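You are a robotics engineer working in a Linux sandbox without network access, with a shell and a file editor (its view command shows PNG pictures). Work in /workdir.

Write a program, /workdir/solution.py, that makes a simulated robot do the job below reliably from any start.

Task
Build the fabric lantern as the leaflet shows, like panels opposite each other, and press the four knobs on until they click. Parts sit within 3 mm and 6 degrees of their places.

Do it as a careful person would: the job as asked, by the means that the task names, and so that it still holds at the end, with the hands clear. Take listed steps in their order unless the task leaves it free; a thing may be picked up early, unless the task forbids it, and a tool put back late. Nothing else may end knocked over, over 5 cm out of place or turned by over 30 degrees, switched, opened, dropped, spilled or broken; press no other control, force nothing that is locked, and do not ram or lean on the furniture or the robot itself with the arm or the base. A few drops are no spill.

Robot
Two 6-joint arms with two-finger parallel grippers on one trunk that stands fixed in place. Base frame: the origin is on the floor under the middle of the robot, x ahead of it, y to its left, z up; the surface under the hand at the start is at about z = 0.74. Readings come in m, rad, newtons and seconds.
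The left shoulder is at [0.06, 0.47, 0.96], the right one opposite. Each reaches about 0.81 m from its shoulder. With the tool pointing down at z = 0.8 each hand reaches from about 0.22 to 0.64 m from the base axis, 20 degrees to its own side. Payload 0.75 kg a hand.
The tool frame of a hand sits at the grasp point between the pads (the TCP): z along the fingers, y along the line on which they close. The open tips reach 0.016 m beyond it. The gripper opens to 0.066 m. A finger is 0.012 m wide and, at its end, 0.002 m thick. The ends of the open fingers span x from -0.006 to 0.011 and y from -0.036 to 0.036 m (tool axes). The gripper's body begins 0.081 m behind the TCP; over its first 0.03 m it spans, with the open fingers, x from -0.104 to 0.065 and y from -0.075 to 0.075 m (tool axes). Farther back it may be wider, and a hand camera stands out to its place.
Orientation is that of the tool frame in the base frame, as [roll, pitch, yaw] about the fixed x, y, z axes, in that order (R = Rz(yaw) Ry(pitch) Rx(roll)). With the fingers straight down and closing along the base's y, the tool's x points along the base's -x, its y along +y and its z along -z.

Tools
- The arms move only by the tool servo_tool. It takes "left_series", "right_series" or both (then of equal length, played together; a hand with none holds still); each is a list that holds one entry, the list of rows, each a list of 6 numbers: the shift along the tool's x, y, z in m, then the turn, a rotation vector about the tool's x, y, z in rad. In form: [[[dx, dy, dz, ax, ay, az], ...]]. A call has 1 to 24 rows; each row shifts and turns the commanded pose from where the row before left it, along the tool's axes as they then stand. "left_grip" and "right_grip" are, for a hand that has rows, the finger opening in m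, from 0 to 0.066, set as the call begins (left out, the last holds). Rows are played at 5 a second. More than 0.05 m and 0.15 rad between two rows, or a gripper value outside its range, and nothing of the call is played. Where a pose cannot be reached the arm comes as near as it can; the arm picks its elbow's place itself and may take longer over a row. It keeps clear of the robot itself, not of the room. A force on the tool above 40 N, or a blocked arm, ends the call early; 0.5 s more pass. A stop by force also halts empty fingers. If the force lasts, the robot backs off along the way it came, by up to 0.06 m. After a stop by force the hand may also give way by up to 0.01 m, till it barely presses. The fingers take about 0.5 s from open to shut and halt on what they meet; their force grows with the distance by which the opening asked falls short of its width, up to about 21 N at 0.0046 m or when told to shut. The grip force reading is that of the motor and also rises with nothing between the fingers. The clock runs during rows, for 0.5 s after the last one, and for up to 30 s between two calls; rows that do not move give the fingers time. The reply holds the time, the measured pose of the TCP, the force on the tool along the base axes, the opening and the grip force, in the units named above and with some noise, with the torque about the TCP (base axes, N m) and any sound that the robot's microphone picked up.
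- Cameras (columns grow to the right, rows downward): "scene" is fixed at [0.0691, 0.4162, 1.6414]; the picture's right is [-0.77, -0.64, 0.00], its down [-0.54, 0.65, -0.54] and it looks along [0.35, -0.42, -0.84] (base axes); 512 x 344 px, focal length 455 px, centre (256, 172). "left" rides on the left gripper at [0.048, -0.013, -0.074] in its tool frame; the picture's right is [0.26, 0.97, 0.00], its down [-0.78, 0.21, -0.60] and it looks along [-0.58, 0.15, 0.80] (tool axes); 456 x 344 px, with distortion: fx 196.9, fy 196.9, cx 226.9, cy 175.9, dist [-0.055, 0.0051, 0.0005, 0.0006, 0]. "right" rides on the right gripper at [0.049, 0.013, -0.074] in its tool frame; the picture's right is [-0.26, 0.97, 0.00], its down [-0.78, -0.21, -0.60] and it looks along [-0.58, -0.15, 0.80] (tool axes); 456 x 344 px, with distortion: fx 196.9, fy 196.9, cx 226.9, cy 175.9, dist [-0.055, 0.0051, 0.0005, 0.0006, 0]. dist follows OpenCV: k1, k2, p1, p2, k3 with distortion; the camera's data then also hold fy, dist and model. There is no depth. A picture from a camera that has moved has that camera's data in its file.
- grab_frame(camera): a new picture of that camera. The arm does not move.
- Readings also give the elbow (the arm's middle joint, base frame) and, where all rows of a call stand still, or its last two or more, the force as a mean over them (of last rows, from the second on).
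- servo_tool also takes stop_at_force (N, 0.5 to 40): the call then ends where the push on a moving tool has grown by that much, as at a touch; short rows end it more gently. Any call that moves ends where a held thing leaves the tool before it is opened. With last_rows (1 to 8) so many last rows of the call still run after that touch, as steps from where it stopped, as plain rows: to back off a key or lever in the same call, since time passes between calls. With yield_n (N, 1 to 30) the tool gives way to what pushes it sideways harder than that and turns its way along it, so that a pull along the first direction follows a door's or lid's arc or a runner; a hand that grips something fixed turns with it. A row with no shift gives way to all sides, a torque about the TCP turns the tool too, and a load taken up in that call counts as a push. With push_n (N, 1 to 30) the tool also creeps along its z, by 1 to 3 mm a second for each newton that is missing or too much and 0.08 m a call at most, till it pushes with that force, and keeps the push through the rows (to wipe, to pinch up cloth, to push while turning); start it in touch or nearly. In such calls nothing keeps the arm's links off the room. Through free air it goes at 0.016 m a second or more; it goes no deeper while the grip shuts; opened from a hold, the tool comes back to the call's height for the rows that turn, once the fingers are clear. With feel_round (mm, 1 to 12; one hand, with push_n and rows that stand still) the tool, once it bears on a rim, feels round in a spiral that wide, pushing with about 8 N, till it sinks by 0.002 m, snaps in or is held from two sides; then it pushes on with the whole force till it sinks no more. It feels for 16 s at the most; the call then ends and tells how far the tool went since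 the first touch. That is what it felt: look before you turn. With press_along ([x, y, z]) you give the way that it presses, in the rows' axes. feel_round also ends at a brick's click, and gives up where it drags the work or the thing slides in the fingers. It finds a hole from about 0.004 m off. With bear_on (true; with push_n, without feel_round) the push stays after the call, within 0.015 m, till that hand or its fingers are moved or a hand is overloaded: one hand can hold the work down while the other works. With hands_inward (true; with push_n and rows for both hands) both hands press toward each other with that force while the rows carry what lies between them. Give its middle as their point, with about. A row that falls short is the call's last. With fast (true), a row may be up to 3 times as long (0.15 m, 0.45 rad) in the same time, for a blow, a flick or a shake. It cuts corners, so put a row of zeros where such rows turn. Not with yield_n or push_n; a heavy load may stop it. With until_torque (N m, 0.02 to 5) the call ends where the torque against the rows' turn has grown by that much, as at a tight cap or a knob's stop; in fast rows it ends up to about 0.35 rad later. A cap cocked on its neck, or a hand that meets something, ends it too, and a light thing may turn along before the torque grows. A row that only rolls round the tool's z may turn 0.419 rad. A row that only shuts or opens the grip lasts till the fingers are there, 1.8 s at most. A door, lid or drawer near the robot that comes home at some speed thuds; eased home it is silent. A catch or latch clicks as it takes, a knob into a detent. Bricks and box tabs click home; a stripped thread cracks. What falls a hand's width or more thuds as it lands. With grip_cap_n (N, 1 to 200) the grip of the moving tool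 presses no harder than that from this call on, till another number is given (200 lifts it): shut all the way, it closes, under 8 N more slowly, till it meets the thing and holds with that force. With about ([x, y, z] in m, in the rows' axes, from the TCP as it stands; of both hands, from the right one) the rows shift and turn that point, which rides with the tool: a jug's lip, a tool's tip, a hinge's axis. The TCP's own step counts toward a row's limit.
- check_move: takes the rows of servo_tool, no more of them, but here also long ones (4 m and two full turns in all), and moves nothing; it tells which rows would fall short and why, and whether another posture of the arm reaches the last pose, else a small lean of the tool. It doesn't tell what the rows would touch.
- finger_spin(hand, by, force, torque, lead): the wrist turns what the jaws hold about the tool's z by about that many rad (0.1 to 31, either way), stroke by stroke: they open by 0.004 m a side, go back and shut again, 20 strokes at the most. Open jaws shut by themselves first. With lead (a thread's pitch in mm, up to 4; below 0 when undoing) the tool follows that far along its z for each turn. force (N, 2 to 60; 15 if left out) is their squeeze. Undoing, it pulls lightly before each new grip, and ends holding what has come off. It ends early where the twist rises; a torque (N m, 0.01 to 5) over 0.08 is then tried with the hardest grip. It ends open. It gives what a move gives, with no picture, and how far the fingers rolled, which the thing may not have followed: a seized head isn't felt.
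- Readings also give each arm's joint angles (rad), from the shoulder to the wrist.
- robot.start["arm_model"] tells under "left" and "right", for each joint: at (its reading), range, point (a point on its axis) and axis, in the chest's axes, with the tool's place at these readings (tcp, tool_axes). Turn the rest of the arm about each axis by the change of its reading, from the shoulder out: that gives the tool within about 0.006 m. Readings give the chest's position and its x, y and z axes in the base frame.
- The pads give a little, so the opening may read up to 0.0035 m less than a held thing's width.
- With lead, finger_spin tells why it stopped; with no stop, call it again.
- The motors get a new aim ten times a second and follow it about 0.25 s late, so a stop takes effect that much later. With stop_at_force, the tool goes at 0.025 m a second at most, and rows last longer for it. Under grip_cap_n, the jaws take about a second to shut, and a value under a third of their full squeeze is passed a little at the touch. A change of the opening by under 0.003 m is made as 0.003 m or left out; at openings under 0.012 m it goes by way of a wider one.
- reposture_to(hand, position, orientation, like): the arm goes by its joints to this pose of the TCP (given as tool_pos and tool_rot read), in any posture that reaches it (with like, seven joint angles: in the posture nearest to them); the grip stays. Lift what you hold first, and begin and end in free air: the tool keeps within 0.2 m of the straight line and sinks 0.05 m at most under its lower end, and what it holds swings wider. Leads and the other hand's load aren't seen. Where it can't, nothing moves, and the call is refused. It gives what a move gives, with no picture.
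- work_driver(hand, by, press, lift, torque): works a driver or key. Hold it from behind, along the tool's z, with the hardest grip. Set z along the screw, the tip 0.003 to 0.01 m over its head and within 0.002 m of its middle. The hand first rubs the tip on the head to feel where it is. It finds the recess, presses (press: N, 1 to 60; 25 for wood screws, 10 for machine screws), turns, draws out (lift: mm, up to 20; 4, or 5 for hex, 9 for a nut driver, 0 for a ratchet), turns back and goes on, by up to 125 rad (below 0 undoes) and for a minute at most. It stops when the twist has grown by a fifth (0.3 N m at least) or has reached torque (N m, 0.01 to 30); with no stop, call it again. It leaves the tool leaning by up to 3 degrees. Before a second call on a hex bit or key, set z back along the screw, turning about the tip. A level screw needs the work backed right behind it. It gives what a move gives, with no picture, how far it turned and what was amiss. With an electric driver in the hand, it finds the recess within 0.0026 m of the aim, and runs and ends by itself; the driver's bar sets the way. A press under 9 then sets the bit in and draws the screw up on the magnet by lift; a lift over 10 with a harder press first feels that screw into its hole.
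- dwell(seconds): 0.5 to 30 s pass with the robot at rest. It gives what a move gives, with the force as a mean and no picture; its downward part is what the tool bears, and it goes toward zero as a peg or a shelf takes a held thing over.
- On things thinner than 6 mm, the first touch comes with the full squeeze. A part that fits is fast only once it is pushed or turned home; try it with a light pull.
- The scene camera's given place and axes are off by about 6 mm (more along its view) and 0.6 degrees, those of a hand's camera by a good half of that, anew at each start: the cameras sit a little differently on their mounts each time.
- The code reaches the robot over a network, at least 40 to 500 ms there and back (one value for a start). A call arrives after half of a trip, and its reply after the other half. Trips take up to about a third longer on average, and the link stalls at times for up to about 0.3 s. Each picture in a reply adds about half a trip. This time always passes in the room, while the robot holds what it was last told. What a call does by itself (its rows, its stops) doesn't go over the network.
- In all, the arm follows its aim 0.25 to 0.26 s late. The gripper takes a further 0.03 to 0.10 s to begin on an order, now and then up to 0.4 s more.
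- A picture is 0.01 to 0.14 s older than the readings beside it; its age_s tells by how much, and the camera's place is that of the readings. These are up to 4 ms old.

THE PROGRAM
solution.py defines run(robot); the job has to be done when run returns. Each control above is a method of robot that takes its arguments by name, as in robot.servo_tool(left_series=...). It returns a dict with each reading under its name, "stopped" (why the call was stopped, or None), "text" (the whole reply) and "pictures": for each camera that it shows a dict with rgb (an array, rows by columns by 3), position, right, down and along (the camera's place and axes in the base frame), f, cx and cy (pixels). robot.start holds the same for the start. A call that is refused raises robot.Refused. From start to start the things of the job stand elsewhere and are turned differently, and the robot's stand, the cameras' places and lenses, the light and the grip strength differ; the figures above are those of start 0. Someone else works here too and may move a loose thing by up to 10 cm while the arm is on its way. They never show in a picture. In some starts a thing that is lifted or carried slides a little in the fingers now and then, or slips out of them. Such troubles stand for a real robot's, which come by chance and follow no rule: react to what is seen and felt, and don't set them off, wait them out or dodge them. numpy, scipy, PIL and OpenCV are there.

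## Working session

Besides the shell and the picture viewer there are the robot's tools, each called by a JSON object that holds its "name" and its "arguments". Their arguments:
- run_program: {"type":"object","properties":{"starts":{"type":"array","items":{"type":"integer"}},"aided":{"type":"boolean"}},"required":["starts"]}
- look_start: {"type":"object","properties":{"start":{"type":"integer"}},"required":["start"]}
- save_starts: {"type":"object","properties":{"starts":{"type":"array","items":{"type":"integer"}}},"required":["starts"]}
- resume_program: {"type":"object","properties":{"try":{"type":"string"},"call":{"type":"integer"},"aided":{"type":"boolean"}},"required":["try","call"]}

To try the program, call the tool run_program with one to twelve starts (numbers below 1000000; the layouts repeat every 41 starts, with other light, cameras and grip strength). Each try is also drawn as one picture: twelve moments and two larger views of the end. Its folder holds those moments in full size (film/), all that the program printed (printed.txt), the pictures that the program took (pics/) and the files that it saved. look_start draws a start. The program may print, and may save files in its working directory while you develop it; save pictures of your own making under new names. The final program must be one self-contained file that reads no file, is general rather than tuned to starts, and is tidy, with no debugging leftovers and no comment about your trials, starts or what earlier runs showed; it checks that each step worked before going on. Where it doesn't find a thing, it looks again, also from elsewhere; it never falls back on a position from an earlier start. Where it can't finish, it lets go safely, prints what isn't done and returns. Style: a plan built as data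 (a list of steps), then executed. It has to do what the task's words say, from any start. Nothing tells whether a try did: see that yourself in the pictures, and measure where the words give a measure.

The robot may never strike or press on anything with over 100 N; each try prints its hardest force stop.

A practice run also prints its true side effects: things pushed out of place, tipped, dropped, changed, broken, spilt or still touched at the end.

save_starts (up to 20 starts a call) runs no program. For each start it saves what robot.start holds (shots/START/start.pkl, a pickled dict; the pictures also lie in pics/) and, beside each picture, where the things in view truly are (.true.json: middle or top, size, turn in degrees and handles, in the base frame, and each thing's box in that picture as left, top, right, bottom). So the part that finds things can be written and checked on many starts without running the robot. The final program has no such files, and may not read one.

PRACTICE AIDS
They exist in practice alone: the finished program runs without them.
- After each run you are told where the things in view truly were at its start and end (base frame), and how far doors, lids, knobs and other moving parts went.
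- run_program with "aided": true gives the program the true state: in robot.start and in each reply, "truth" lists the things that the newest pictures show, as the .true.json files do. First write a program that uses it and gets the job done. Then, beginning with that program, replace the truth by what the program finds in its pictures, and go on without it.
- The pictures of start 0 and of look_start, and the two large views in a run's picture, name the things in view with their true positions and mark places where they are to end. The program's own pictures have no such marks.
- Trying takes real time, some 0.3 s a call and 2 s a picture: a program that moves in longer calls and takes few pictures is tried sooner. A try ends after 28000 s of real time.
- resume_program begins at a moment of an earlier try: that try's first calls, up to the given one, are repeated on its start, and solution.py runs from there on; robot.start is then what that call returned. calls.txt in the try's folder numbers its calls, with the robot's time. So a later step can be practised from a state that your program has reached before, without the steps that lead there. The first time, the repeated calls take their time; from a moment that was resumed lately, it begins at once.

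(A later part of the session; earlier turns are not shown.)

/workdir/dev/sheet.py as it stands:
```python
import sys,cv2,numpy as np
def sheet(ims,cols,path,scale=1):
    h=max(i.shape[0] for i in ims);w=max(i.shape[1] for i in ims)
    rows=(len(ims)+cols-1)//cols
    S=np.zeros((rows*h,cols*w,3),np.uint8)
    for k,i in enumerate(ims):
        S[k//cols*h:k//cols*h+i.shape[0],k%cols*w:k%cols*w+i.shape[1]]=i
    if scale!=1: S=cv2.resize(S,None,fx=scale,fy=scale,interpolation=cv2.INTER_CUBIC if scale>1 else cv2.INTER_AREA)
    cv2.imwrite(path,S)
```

View /workdir/v/sc0.png

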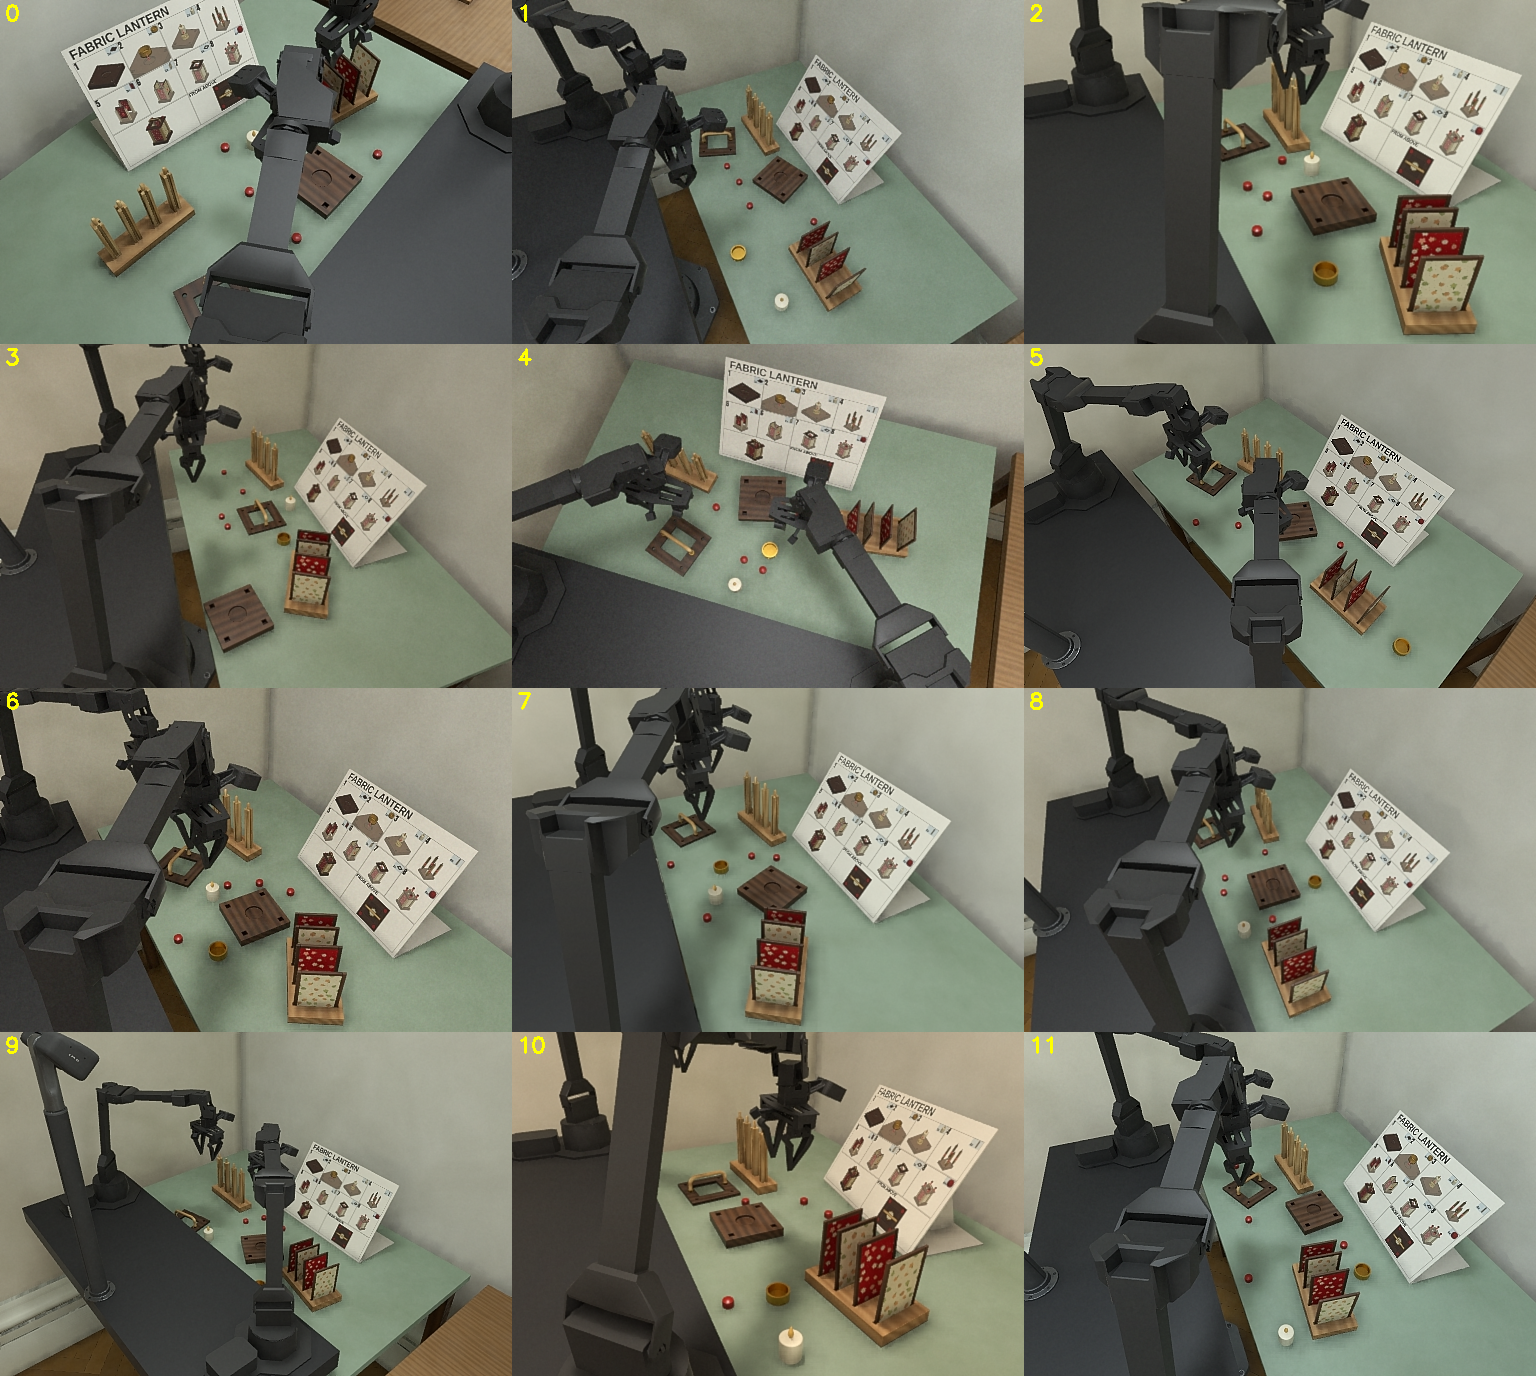

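View /workdir/v/sc1.png

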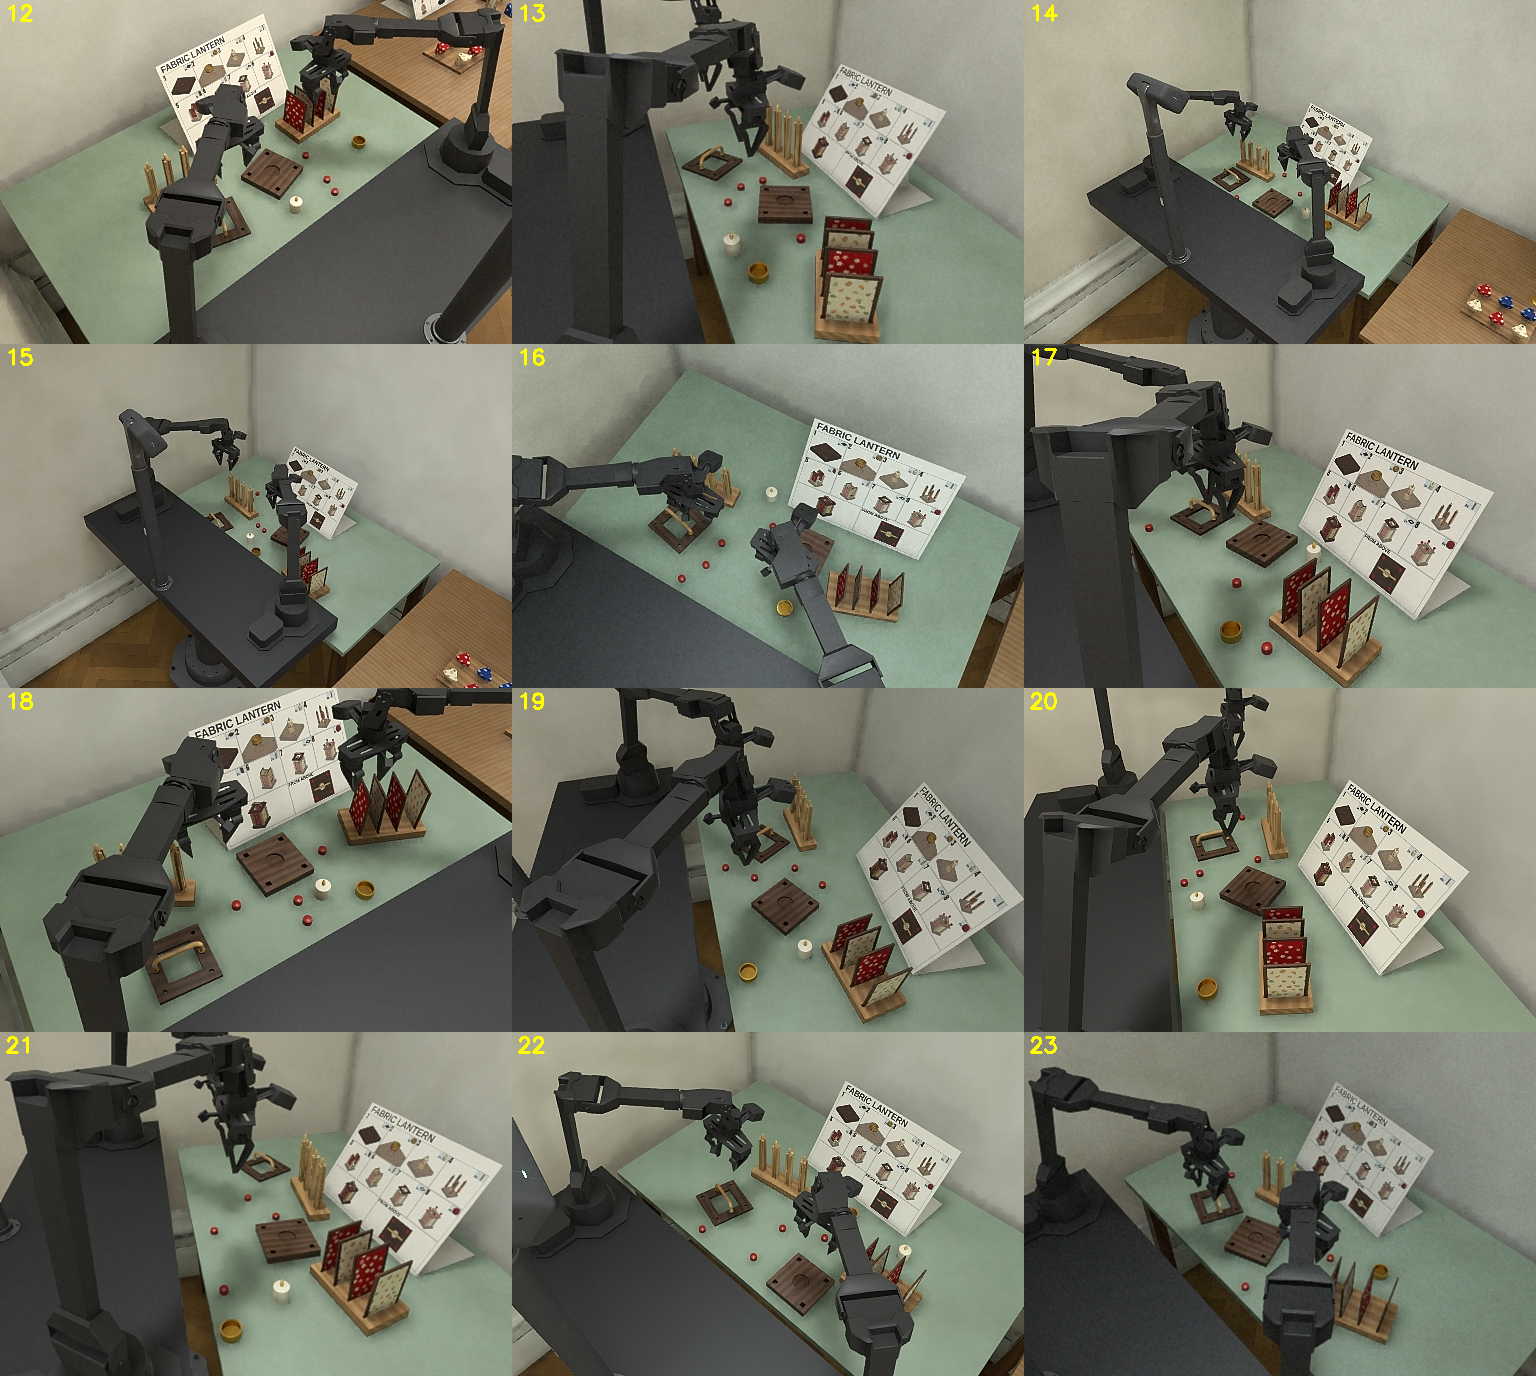

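```bash
cd /workdir; cat > dev/truth.py <<'E'
import json
def truth(s):
    T={}
    for c in['scene','left','right']:
        for t in json.load(open(f'/workdir/shots/{s}/pics/000_{c}.true.json'))['things']:
            T[(t['name'],tuple(t['centre']))]=t
    return list(T.values())
E
python3 - <<'E'
import sys;sys.path.insert(0,'dev')
from sheet import *
from truth import *
ims=[]
col={'lantern base':(40,60,120),'brass candle cup':(0,200,255),'battery candle':(255,255,255),'grooved post':(100,180,230),'red lantern panel':(0,0,255),'cream lantern panel':(180,230,230),'lantern top frame':(160,60,60),'red knob':(0,0,255)}
S=230
def P(x,y): return (int((0.6-y)*S),int((0.8-x)*S))
for s in range(41):
    im=np.full((int(.8*S),int(1.2*S),3),(90,120,90),np.uint8)
    T=truth(s)
    for t in T:
        a=np.radians(t['yaw']);R=np.array([[np.cos(a),-np.sin(a)],[np.sin(a),np.cos(a)]])
        pts=[P(*(np.array(t['centre'][:2])+R@(np.array(c)*t['size'][:2]/2))) for c in[(1,1),(1,-1),(-1,-1),(-1,1)]]
        cv2.fillPoly(im,[np.array(pts)],col[t['name']])
    cv2.circle(im,P(.06,.47),4,(0,0,0),-1);cv2.circle(im,P(.06,-.47),4,(0,0,0),-1)
    cv2.putText(im,f'{s} n={len(T)}',(5,15),0,.5,(0,255,255),1);cv2.rectangle(im,(0,0),im.shape[1::-1],(0,0,0))
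    ims.append(im)
    b=[t for t in T if t['name']=='lantern base'][0]['centre']
    print(s,b,'dL %.2f dR %.2f'%(np.hypot(b[0]-.06,b[1]-.47),np.hypot(b[0]-.06,b[1]+.47)), {k for t in T for k in t}-{'name','centre','size','yaw','tilt','foot_top_z','box'})
sheet(ims,6,'v/lay.png')
for s in (0,41,82): print([(t['name'],t['centre'],t['yaw']) for t in truth(s)][:4])
E
python3 -c "
import numpy,scipy,cv2,PIL;print(numpy.__version__,scipy.__version__,cv2.__version__,PIL.__version__)"; which gcc g++ cc; python3 -c "import mujoco"; python3 -c "import matplotlib"
```

```text
0 [0.305, -0.102, 0.752] dL 0.62 dR 0.44 set()
1 [0.573, -0.004, 0.752] dL 0.70 dR 0.69 set()
2 [0.439, -0.079, 0.752] dL 0.67 dR 0.54 set()
3 [0.311, -0.286, 0.752] dL 0.80 dR 0.31 set()
4 [0.506, -0.028, 0.752] dL 0.67 dR 0.63 set()
5 [0.523, -0.056, 0.752] dL 0.70 dR 0.62 set()
6 [0.474, -0.084, 0.752] dL 0.69 dR 0.57 set()
7 [0.45, -0.047, 0.752] dL 0.65 dR 0.58 set()
8 [0.39, -0.084, 0.752] dL 0.64 dR 0.51 set()
2.3.5 1.16.1 4.12.0 12.3.0Traceback (most recent call last):
  File "<stdin>", line 14, in <module>
KeyError: 'panel block'
which: no gcc in (/usr/local/sbin:/usr/local/bin:/usr/sbin:/usr/bin:/sbin:/bin)
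which: no g++ in (/usr/local/sbin:/usr/local/bin:/usr/sbin:/usr/bin:/sbin:/bin)
which: no cc in (/usr/local/sbin:/usr/local/bin:/usr/sbin:/usr/bin:/sbin:/bin)
Traceback (most recent call last):
  File "<string>", line 1, in <module>
    import matplotlib
ModuleNotFoundError: No module named 'matplotlib'
```

View /workdir/v/lay.png

```text
The path /workdir/v/lay.png does not exist. Please provide a valid path.
```

```bash
cd /workdir; python3 - <<'E'
import sys;sys.path.insert(0,'dev')
from sheet import *
from truth import *
ims=[]
col={'lantern base':(40,60,120),'brass candle cup':(0,200,255),'battery candle':(255,255,255),'grooved post':(100,180,230),'red lantern panel':(0,0,255),'cream lantern panel':(180,230,230),'lantern top frame':(160,60,60),'red knob':(0,0,255)}
S=210
def P(x,y): return (int((0.6-y)*S),int((0.8-x)*S))
for s in range(41):
    im=np.full((int(.8*S),int(1.2*S),3),(90,120,90),np.uint8)
    T=truth(s)
    for t in T:
        if t['name'] not in col: print(s,t); continue
        a=np.radians(t['yaw']);R=np.array([[np.cos(a),-np.sin(a)],[np.sin(a),np.cos(a)]])
        pts=[P(*(np.array(t['centre'][:2])+R@(np.array(c)*t['size'][:2]/2))) for c in[(1,1),(1,-1),(-1,-1),(-1,1)]]
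        cv2.fillPoly(im,[np.array(pts)],col[t['name']])
    cv2.circle(im,P(.06,.47),4,(0,0,0),-1);cv2.circle(im,P(.06,-.47),4,(0,0,0),-1)
    cv2.putText(im,f'{s} n={len(T)}',(5,15),0,.5,(0,255,255),1);cv2.rectangle(im,(0,0),im.shape[1::-1],(0,0,0))
    ims.append(im)
    b=[t for t in T if t['name']=='lantern base'][0]['centre']
    print(s,b,'dL %.2f dR %.2f'%(np.hypot(b[0]-.06,b[1]-.47),np.hypot(b[0]-.06,b[1]+.47)))
sheet(ims,6,'v/lay.png')
for s in (0,41,82): print([(t['name'],t['centre'],t['yaw']) for t in truth(s)][:4])
E
```

```text
0 [0.305, -0.102, 0.752] dL 0.62 dR 0.44
1 [0.573, -0.004, 0.752] dL 0.70 dR 0.69
2 [0.439, -0.079, 0.752] dL 0.67 dR 0.54
3 [0.311, -0.286, 0.752] dL 0.80 dR 0.31
4 [0.506, -0.028, 0.752] dL 0.67 dR 0.63
5 [0.523, -0.056, 0.752] dL 0.70 dR 0.62
6 [0.474, -0.084, 0.752] dL 0.69 dR 0.57
7 [0.45, -0.047, 0.752] dL 0.65 dR 0.58
8 [0.39, -0.084, 0.752] dL 0.64 dR 0.51
9 {'name': 'panel block', 'centre': [0.364, -0.319, 0.752], 'size': [0.2, 0.11, 0.024], 'yaw': -103.0, 'tilt': 0, 'foot_top_z': [0.74, 0.764], 'box': [74, 98, 194, 159]}
9 [0.363, -0.075, 0.752] dL 0.62 dR 0.50
10 [0.361, -0.003, 0.752] dL 0.56 dR 0.56
11 [0.534, 0.039, 0.752] dL 0.64 dR 0.70
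12 [0.418, -0.068, 0.752] dL 0.65 dR 0.54
13 [0.461, -0.014, 0.752] dL 0.63 dR 0.61
14 {'name': 'post block', 'centre': [0.455, 0.217, 0.752], 'size': [0.21, 0.06, 0.024], 'yaw': -88.0, 'tilt': 0, 'foot_top_z': [0.74, 0.764], 'box': [365, 75, 468, 140]}
14 {'name': 'panel block', 'centre': [0.492, -0.311, 0.752], 'size': [0.2, 0.11, 0.024], 'yaw': -89.0, 'tilt': 0, 'foot_top_z': [0.74, 0.764], 'box': [99, 150, 211, 204]}
14 {'name': 'leaflet', 'centre': [0.727, -0.043, 0.873], 'size': [0.42, 0.193, 0.265], 'yaw': -100.0, 'tilt': 0, 'foot_top_z': [0.74, 1.005], 'box': [208, 203, 405, 366]}
14 [0.325, -0.014, 0.752] dL 0.55 dR 0.53
15 [0.443, -0.102, 0.752] dL 0.69 dR 0.53
16 {'name': 'post block', 'centre': [0.505, 0.216, 0.752], 'size': [0.21, 0.06, 0.024], 'yaw': -83.0, 'tilt': 0, 'foot_top_z': [0.74, 0.764], 'box': [385, 100, 468, 155]}
16 [0.472, -0.15, 0.752] dL 0.74 dR 0.52
17 [0.504, 0.018, 0.752] dL 0.63 dR 0.66
18 [0.435, -0.016, 0.752] dL 0.61 dR 0.59
19 [0.43, -0.101, 0.752] dL 0.68 dR 0.52
20 [0.406, -0.011, 0.752] dL 0.59 dR 0.57
21 [0.457, -0.099, 0.752] dL 0.69 dR 0.54
22 [0.328, -0.096, 0.752] dL 0.63 dR 0.46
23 [0.433, 0.077, 0.752] dL 0.54 dR 0.66
24 [0.48, -0.044, 0.752] dL 0.66 dR 0.60
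25 [0.43, -0.02, 0.752] dL 0.61 dR 0.58
26 [0.396, 0.037, 0.752] dL 0.55 dR 0.61
27 [0.577, -0.068, 0.752] dL 0.75 dR 0.65
28 {'name': 'panel block', 'centre': [0.475, -0.358, 0.752], 'size': [0.2, 0.11, 0.024], 'yaw': -100.0, 'tilt': 0, 'foot_top_z': [0.74, 0.764], 'box': [39, 125, 180, 187]}
28 [0.414, -0.072, 0.752] dL 0.65 dR 0.53
29 [0.501, -0.022, 0.752] dL 0.66 dR 0.63
30 [0.28, -0.004, 0.752] dL 0.52 dR 0.52
31 [0.476, -0.125, 0.752] dL 0.73 dR 0.54
32 [0.473, -0.035, 0.752] dL 0.65 dR 0.60
33 [0.563, 0.012, 0.752] dL 0.68 dR 0.70
34 [0.365, 0.016, 0.752] dL 0.55 dR 0.57
35 [0.472, -0.106, 0.752] dL 0.71 dR 0.55
36 {'name': 'panel block', 'centre': [0.46, -0.318, 0.752], 'size': [0.2, 0.11, 0.024], 'yaw': -82.0, 'tilt': 0, 'foot_top_z': [0.74, 0.764], 'box': [82, 98, 217, 171]}
36 [0.447, -0.033, 0.752] dL 0.63 dR 0.58
37 [0.487, -0.084, 0.752] dL 0.70 dR 0.58
38 [0.561, -0.032, 0.752] dL 0.71 dR 0.67
39 [0.461, -0.066, 0.752] dL 0.67 dR 0.57
40 [0.418, -0.08, 0.752] dL 0.66 dR 0.53
[('lantern base', [0.305, -0.102, 0.752], -2.0), ('brass candle cup', [0.335, 0.053, 0.75], 78.0), ('battery candle', [0.493, -0.084, 0.769], 92.0), ('grooved post', [0.518, 0.323, 0.835], 174.0)]
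[('lantern base', [0.305, -0.102, 0.752], -2.0), ('brass candle cup', [0.335, 0.053, 0.75], 78.0), ('battery candle', [0.493, -0.084, 0.769], 92.0), ('grooved post', [0.518, 0.323, 0.835], 174.0)]
[('lantern base', [0.305, -0.102, 0.752], -2.0), ('brass candle cup', [0.335, 0.053, 0.75], 78.0), ('battery candle', [0.493, -0.084, 0.769], 92.0), ('grooved post', [0.518, 0.323, 0.835], 174.0)]
```

View /workdir/v/lay.png

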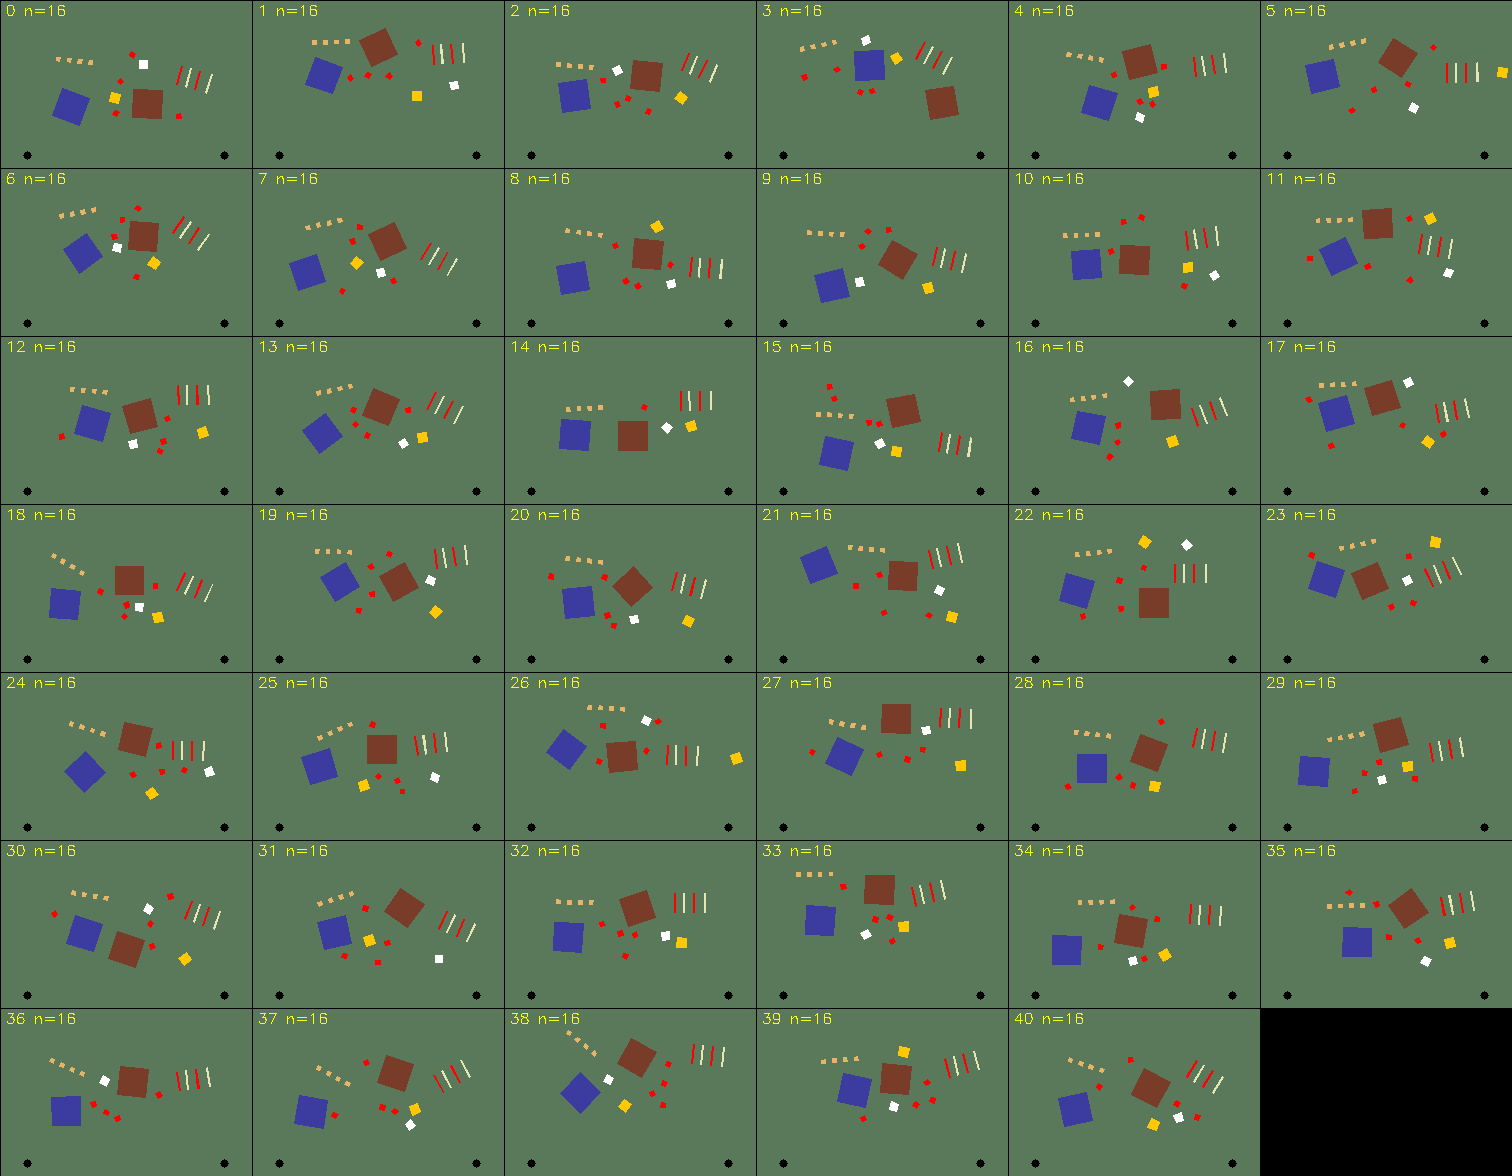

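```bash
cd /workdir; python3 -c "import mujoco; print(mujoco.__version__)"; cat > solution.py <<'E'
import numpy as np, time, pickle
from scipy.spatial.transform import Rotation as Ro
def pose(r,h): return np.array(r[h+'_tool_pos']), Ro.from_euler('xyz',r[h+'_tool_rot']).as_matrix()
class A:
    def __init__(s,robot,h):
        s.r=robot;s.h=h;s.p,s.R=pose(robot.start,h)
        pic=robot.start['pictures'][h]
        s.cR=s.R.T@np.array([pic['right'],pic['down'],pic['along']]).T; s.cp=s.R.T@(pic['position']-s.p)
        print(s.cR,s.cp)
    def go(s,p,R,**k):
        rv=Ro.from_matrix(s.R.T@R).as_rotvec()
        n=int(max(np.linalg.norm(p-s.p)/.03,np.linalg.norm(rv)/.13))+1
        rows=[];Rc=s.R
        for i in range(n):
            rows.append([*(Rc.T@(p-s.p)/n),*(rv/n)]);Rc=Rc@Ro.from_rotvec(rv/n).as_matrix()
        rows=[[float(x) for x in r] for r in rows]
        while rows:
            t=time.time()
            o=s.r.servo_tool(**{s.h+'_series':[rows[:24]]},**k);rows=rows[24:]
        s.p,s.R=p,R
        pm,Rm=pose(o,s.h)
        print('go',p.round(3),'err',((pm-p)*1000).round(1),np.degrees(Ro.from_matrix(Rm@R.T).as_rotvec()).round(1),o['stopped'],list(o['pictures']),round(time.time()-t,2),o['t'])
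        return o
    def look(s,eye,at,down):
        z=np.array(at,float)-eye;z/=np.linalg.norm(z);x=np.cross(down,z);x/=np.linalg.norm(x)
        R=np.array([x,np.cross(z,x),z]).T@s.cR.T
        R=Ro.from_matrix(R).as_matrix()
        return s.go(np.array(eye)-R@s.cp,R)
def run(robot):
    print(dir(robot))
    T=robot.start['truth'];print(T)
    R=A(robot,'right');L=A(robot,'left')
    o=L.go(np.array([.3,.4,1.1]),L.R);print(o['text']);print({k:v for k,v in o.items() if k not in('pictures','text')})
    for i in range(3): o=L.go(L.p,L.R)
    print(o['text'])
    for eye,at in [((.46,-.06,1.0),(.68,-.03,.87)),((.55,-.13,1.0),(.69,-.14,.92)),((.55,.05,1.0),(.69,.05,.92)),((.53,-.05,.93),(.66,-.05,.83))]:
        R.look(np.array(eye),at,np.array([0,0,1.]))
        t=time.time();o=robot.grab_frame(camera='right');print(time.time()-t,o['t'])
        print([x for x in o['truth'] if x['name']=='leaflet'])
        break
    print(o['text'],o.keys())
    o=robot.grab_frame(camera='scene')
    o=robot.check_move(right_series=[[[0,0,.5,0,0,0]]]);print(o)
E
```

```text
3.10.0
```

{"name": "run_program", "arguments": {"starts": [0], "aided": true}}

```text
start 0: the program crashed; ended at 9 s after 6 calls; force stops 0; side effects: none; picture: runs/005_start0/film.png
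truly, at the start (base frame, m): lantern base middle [0.305, -0.102, 0.752], turned -2.0 degrees; brass candle cup middle [0.335, 0.053, 0.75], turned 78.0 degrees; battery candle middle [0.493, -0.084, 0.769], turned 92.0 degrees; grooved post middle [0.518, 0.323, 0.835], turned 174.0 degrees; red lantern panel middle [0.44, -0.256, 0.815], turned -16.0 degrees; grooved post middle [0.513, 0.271, 0.835], turned 84.0 degrees; cream lantern panel middle [0.429, -0.296, 0.815], turned -16.0 degrees; grooved post middle [0.507, 0.219, 0.835], turned 84.0 degrees; red lantern panel middle [0.416, -0.342, 0.815], turned -16.0 degrees; grooved post middle [0.502, 0.168, 0.835], turned 174.0 degrees; cream lantern panel middle [0.401, -0.395, 0.815], turned -16.0 degrees; lantern top frame middle [0.291, 0.261, 0.768], turned -20.0 degrees; red knob middle [0.261, 0.048, 0.749], turned -30.0 degrees; red knob middle [0.412, 0.026, 0.749], turned -135.0 degrees; red knob middle [0.538, -0.03, 0.749], turned -31.0 degrees; red knob middle [0.246, -0.252, 0.749], turned -173.0 degrees
truly, at the end (base frame, m): lantern base middle [0.305, -0.102, 0.752], turned -2.0 degrees; brass candle cup middle [0.335, 0.053, 0.75], turned 78.0 degrees; battery candle middle [0.493, -0.084, 0.769], turned 92.0 degrees; grooved post middle [0.518, 0.323, 0.835], turned 174.0 degrees; red lantern panel middle [0.44, -0.256, 0.815], turned -16.0 degrees; grooved post middle [0.513, 0.271, 0.835], turned 84.0 degrees; cream lantern panel middle [0.429, -0.296, 0.815], turned -16.0 degrees; grooved post middle [0.507, 0.219, 0.835], turned 84.0 degrees; red lantern panel middle [0.416, -0.342, 0.815], turned -16.0 degrees; grooved post middle [0.502, 0.168, 0.835], turned 174.0 degrees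; cream lantern panel middle [0.401, -0.395, 0.815], turned -16.0 degrees; lantern top frame middle [0.291, 0.261, 0.768], turned -20.0 degrees; red knob middle [0.261, 0.048, 0.749], turned -30.0 degrees; red knob middle [0.412, 0.026, 0.749], turned -135.0 degrees; red knob middle [0.538, -0.03, 0.749], turned -31.0 degrees; red knob middle [0.246, -0.252, 0.749], turned -173.0 degrees
, 'foot_top_z': [0.748, 0.923]}, {'name': 'cream lantern panel', 'centre': [0.401, -0.395, 0.815], 'size': [0.09, 0.005, 0.139], 'yaw': -16.0, 'tilt': 3, 'foot_top_z': [0.746, 0.885]}, {'name': 'lantern top frame', 'centre': [0.291, 0.261, 0.768], 'size': [0.136, 0.136, 0.056], 'yaw': -20.0, 'tilt': 0, 'foot_top_z': [0.74, 0.796]}, {'name': 'red knob', 'centre': [0.261, 0.048, 0.749], 'size': [0.022, 0.022, 0.018], 'yaw': -30.0, 'tilt': 0, 'foot_top_z': [0.74, 0.758]}, {'name': 'red knob', 'centre': [0.412, 0.026, 0.749], 'size': [0.022, 0.022, 0.018], 'yaw': -135.0, 'tilt': 0, 'foot_top_z': [0.74, 0.758]}, {'name': 'red knob', 'centre': [0.538, -0.03, 0.749], 'size': [0.022, 0.022, 0.018], 'yaw': -31.0, 'tilt': 0, 'foot_top_z': [0.74, 0.758]}, {'name': 'red knob', 'centre': [0.246, -0.252, 0.749], 'size': [0.022, 0.022, 0.018], 'yaw': -173.0, 'tilt': 0, 'foot_top_z': [0.74, 0.758]}]}
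go [0.3 0.4 1.1] err [ 1.2 -2.3 -1. ] [-1.2  0.2 -0. ] None [] 0.88 4.0
go [0.3 0.4 1.1] err [ 1.1 -2.3 -1.1] [-1.2  0.2 -0. ] None [] 0.92 4.8
go [0.3 0.4 1.1] err [ 1.  -2.2 -1.1] [-1.2  0.2 -0. ] None [] 0.89 5.7
t: 5.7
left_tool_pos: [0.301, 0.3978, 1.0989]
left_tool_rot: [-3.14, -0.014, 3.136]
left_wrist_force: [5.2, -2.9, 3.2]
left_mean force: [5.6, -2.92, 3.42]
left_torque: [0.05, -0.09, 0.09]
left_opening: 0.066
left_grasp_force: 0.0
left_joint angles: [0.286, -0.339, 0.0, 1.789, 0.005, 1.705, 0.281]
left_elbow: [0.018, 0.4819, 1.2629]
right_tool_pos: [0.3842, -0.235, 0.9989]
right_tool_rot: [-3.133, -0.014, -3.138]
right_wrist_force: [2.6, 2.5, 0.5]
right_mean force: [2.52, 2.13, 0.76]
right_torque: [-0.04, 0.01, -0.01]
right_opening: 0.066
right_grasp_force: 0.0
right_joint angles: [0.627, 0.162, 0.0, 1.567, 0.002, 1.429, 0.621]
right_elbow: [0.147, -0.4069, 1.2459]
left joints allow a turn about the tool's z of: [3.316, -2.793]
chest position: [-0.0002, 0.0001, 0.96]
chest axes: [[1.0, 0.0, 0.0], [0.0, 1.0, 0.0], [0.0, 0.0, 1.0]]
go [ 0.534 -0.05   0.952] err [ 0.1 -2.4 -2.2] [-0.2  0.6 -0.5] None [] 3.6 8.2
Traceback (most recent call last):
  File "solution.py", line 38, in run
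    t=time.time();o=robot.grab_frame(camera='right');print(time.time()-t,o['t'])
                                                                         ~^^^^^
KeyError: 't'
```

```bash
cd /workdir; head -c 1500 runs/005_start0/printed.txt | cut -c1-600; cat runs/005_start0/calls.txt | cut -c1-200; ls runs/005_start0 runs/005_start0/*/; python3 - <<'E'
s=open('solution.py').read()
s=s[:s.index('def run')]+'''
def run(robot):
    import sys; sys.stdout=open('log.txt','w')
    R=A(robot,'right');L=A(robot,'left')
    o=L.go(np.array([.3,.4,1.1]),L.R)
    def shot(A,eye,at,down):
        A.look(np.array(eye),at,np.array(down,float))
        t=time.time();o=robot.grab_frame(camera=A.h);print(time.time()-t,o.keys(),o['text'])
        print([x for x in o['truth'] if x['name']=='leaflet'])
    for eye,at in [((.46,-.06,1.0),(.68,-.03,.87)),((.55,-.11,1.03),(.69,-.12,.92)),((.55,.03,1.03),(.69,.05,.92))]:
        shot(R,eye,at,(0,0,1))
    o=robot.grab_frame(camera='scene')
    o=robot.check_move(right_series=[[[0,0,.5,0,0,0]]]);print(o)
    shot(R,(.25,-.1,1.05),(.35,-.1,.76),(1,0,0))
    shot(R,(.24,-.1,.90),(.335,-.1,.76),(1,0,0))
    shot(R,(.3,-.2,1.05),(.42,-.25,.8),(1,0,0))
    shot(R,(.34,-.28,1.0),(.45,-.33,.85),(1,0,0))
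    shot(L,(.24,.26,.93),(.33,.26,.76),(1,0,0))
    shot(L,(.36,.26,.93),(.51,.25,.87),(0,0,1))
    shot(L,(.44,.26,1.05),(.53,.25,.92),(1,0,0))
    shot(L,(.48,.25,1.03),(.55,.25,.92),(1,0,0))
    sys.stdout.flush()
'''
open('solution.py','w').write(s)
E
```

```text
['Refused', '__class__', '__delattr__', '__dict__', '__dir__', '__doc__', '__eq__', '__firstlineno__', '__format__', '__ge__', '__getattr__', '__getattribute__', '__getstate__', '__gt__', '__hash__', '__init__', '__init_subclass__', '__le__', '__lt__', '__module__', '__ne__', '__new__', '__reduce__', '__reduce_ex__', '__repr__', '__setattr__', '__sizeof__', '__static_attributes__', '__str__', '__subclasshook__', '__weakref__', '_answer', '_n', 'start']
[{'name': 'lantern base', 'centre': [0.305, -0.102, 0.752], 'size': [0.136, 0.136, 0.024], 'yaw': -2.0, 'tilt': 0, 'foot_top_z': [0.74, 0.764]}, {'name': 'brass candle cup', 'centre': [0.335, 0.053, 0.75], 'size': [0.044, 0.044, 0.02], 'yaw': 78.0, 'tilt': 0, 'foot_top_z': [0.74, 0.76]}, {'name': 'battery candle', 'centre': [0.493, -0.084, 0.769], 'size': [0.036, 0.036, 0.059], 'yaw': 92.0, 'tilt': 0, 'foot_top_z': [0.74, 0.799]}, {'name': 'grooved post', 'centre': [0.518, 0.323, 0.835], 'size': [0.018, 0.018, 0.175], 'yaw': 174.0, 'tilt': 0, 'foot_top_z': [0.748, 0.923]}, {'name': 'red lanter
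1 3.0 s servo_tool
2 4.0 s servo_tool
3 4.8 s servo_tool
4 5.7 s servo_tool
5 8.2 s servo_tool
6 8.4 s grab_frame
runs/005_start0:
calls.txt
film
film.png
pics
printed.txt
solution.py

runs/005_start0/film/:
00_0s.png
01_0s.png
02_0s.png
03_6s.png
04_6s.png
05_6s.png
06_6s.png
07_6s.png
08_6s.png
09_9s.png
10_9s.png
11_9s.png

runs/005_start0/pics/:
000_left.json
000_left.png
000_right.json
000_right.png
000_scene.json
000_scene.png
007_right.json
007_right.png
```

{"name": "run_program", "arguments": {"starts": [0], "aided": true}}

```text
start 0: the program ran to its end; ended at 28 s after 25 calls; force stops 0; side effects: none; picture: runs/006_start0/film.png
truly, at the start (base frame, m): lantern base middle [0.305, -0.102, 0.752], turned -2.0 degrees; brass candle cup middle [0.335, 0.053, 0.75], turned 78.0 degrees; battery candle middle [0.493, -0.084, 0.769], turned 92.0 degrees; grooved post middle [0.518, 0.323, 0.835], turned 174.0 degrees; red lantern panel middle [0.44, -0.256, 0.815], turned -16.0 degrees; grooved post middle [0.513, 0.271, 0.835], turned 84.0 degrees; cream lantern panel middle [0.429, -0.296, 0.815], turned -16.0 degrees; grooved post middle [0.507, 0.219, 0.835], turned 84.0 degrees; red lantern panel middle [0.416, -0.342, 0.815], turned -16.0 degrees; grooved post middle [0.502, 0.168, 0.835], turned 174.0 degrees; cream lantern panel middle [0.401, -0.395, 0.815], turned -16.0 degrees; lantern top frame middle [0.291, 0.261, 0.768], turned -20.0 degrees; red knob middle [0.261, 0.048, 0.749], turned -30.0 degrees; red knob middle [0.412, 0.026, 0.749], turned -135.0 degrees; red knob middle [0.538, -0.03, 0.749], turned -31.0 degrees; red knob middle [0.246, -0.252, 0.749], turned -173.0 degrees
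truly, at the end (base frame, m): lantern base middle [0.305, -0.102, 0.752], turned -2.0 degrees; brass candle cup middle [0.335, 0.053, 0.75], turned 78.0 degrees; battery candle middle [0.493, -0.084, 0.769], turned 92.0 degrees; grooved post middle [0.518, 0.323, 0.835], turned 174.0 degrees; red lantern panel middle [0.44, -0.256, 0.815], turned -16.0 degrees; grooved post middle [0.513, 0.271, 0.835], turned 84.0 degrees; cream lantern panel middle [0.429, -0.296, 0.815], turned -16.0 degrees; grooved post middle [0.507, 0.219, 0.835], turned 84.0 degrees; red lantern panel middle [0.416, -0.342, 0.815], turned -16.0 degrees; grooved post middle [0.502, 0.168, 0.835], turned 174.0 degrees; cream lantern panel middle [0.401, -0.395, 0.815], turned -16.0 degrees; lantern top frame middle [0.291, 0.261, 0.768], turned -20.0 degrees; red knob middle [0.261, 0.048, 0.749], turned -30.0 degrees; red knob middle [0.412, 0.026, 0.749], turned -135.0 degrees; red knob middle [0.538, -0.03, 0.749], turned -31.0 degrees; red knob middle [0.246, -0.252, 0.749], turned -173.0 degrees
```

```bash
cd /workdir; cut -c1-420 runs/006_start0/log.txt | grep -v dict_keys; grep dict_keys runs/006_start0/log.txt | head -1; ls runs/006_start0/pics/*.png; python3 - <<'E'
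import sys,glob;sys.path.insert(0,'dev')
from sheet import *
f=sorted(glob.glob('runs/006_start0/pics/*.png'))[3:]
sheet([cv2.imread(x)[::-1,::-1] for x in f[:3]]+[cv2.imread(f[3])[:,:456]],2,'v/a.png',2)
sheet([cv2.imread(x)[::-1,::-1] for x in f[4:8]],2,'v/b.png',2)
sheet([cv2.imread(x)[::-1,::-1] for x in f[8:12]],2,'v/c.png',2)
E
```

```text
[[-2.56283068e-01 -7.75708268e-01 -5.76705255e-01]
 [ 9.66648555e-01 -2.05154730e-01 -1.53636440e-01]
 [ 7.61914919e-04 -5.96747845e-01  8.02347994e-01]] [ 0.04853176  0.01259268 -0.07347042]
[[ 2.55150444e-01 -7.75657929e-01 -5.77266458e-01]
 [ 9.66897497e-01  2.04928370e-01  1.52023323e-01]
 [ 4.81777628e-04 -5.96961640e-01  8.02263570e-01]] [ 0.047939   -0.01325733 -0.07323623]
go [0.3 0.4 1.1] err [ 1.3 -2.4 -0.7] [-1.2  0.2  0.1] None [] 2.13 3.0
go [ 0.534 -0.05   0.952] err [ 1.9 -1.5 -0.5] [-0.4  0.5 -0.5] None [] 2.33 5.6
[]
go [ 0.618 -0.114  0.972] err [-69.9  52.6 -20.8] [-0.4 -6.1  9.6] None [] 0.74 6.8
[]
go [0.617 0.04  0.973] err [ -68.1 -100.   -16.2] [ 0.8 -6.4 -2.6] None [] 1.2 8.0
[]
{'stopped': None, 'text': 'right hand would fall short: row 1 (row 1: the arm is stretched; short by 0.455 m and 0.0 rad; no clear posture reaches the last pose from here)', 'right hand would fall short': 'row 1 (row 1: the arm is stretched; short by 0.455 m and 0.0 rad; no clear posture reaches the last pose from here)', 'truth': [{'name': 'lantern base', 'centre': [0.305, -0.102, 0.752], 'size': [0.136, 0.136, 0.02
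go [ 0.276 -0.1    0.965] err [-69.6 -85.  -59.9] [ 0.6 -6.9 -1.8] None [] 2.32 12.3
[]
go [ 0.287 -0.1    0.824] err [-50.  -81.  -50.7] [ 1.2 -6.9 -2.3] None [] 1.4 14.3
[]
go [ 0.335 -0.216  0.97 ] err [-81.5 -89.1 -55.2] [ 0.6 -6.  -2.4] None [] 2.75 16.8
[]
go [ 0.388 -0.303  0.929] err [-76.5 -84.3 -45.7] [ 1.7 -7.2 -2.4] None [] 1.39 18.6
[]
go [0.278 0.261 0.85 ] err [ 2.1 -1.2  3.8] [-0.9 -0.5  0.6] None [] 2.67 21.7
[]
go [0.441 0.255 0.894] err [-4.5 -1.6  0.1] [-0.5  0.7 -0.2] None [] 2.5 23.9
[]
go [0.487 0.255 0.975] err [-3.1 -2.  -1.7] [-0.4  0.3  0.1] None [] 1.81 25.9
[]
go [0.524 0.251 0.953] err [-3.8 -4.2 -1.2] [-0.7  0.9 -0.4] None [] 1.38 27.4
[]
1.31960129737854 dict_keys(['stopped', 'text', 'taken', 'truth', 'pictures']) taken
runs/006_start0/pics/000_left.png
runs/006_start0/pics/000_right.png
runs/006_start0/pics/000_scene.png
runs/006_start0/pics/004_right.png
runs/006_start0/pics/006_right.png
runs/006_start0/pics/008_right.png
runs/006_start0/pics/009_scene.png
runs/006_start0/pics/012_right.png
runs/006_start0/pics/015_right.png
runs/006_start0/pics/017_right.png
runs/006_start0/pics/019_right.png
runs/006_start0/pics/022_left.png
runs/006_start0/pics/024_left.png
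runs/006_start0/pics/026_left.png
runs/006_start0/pics/029_left.png
```

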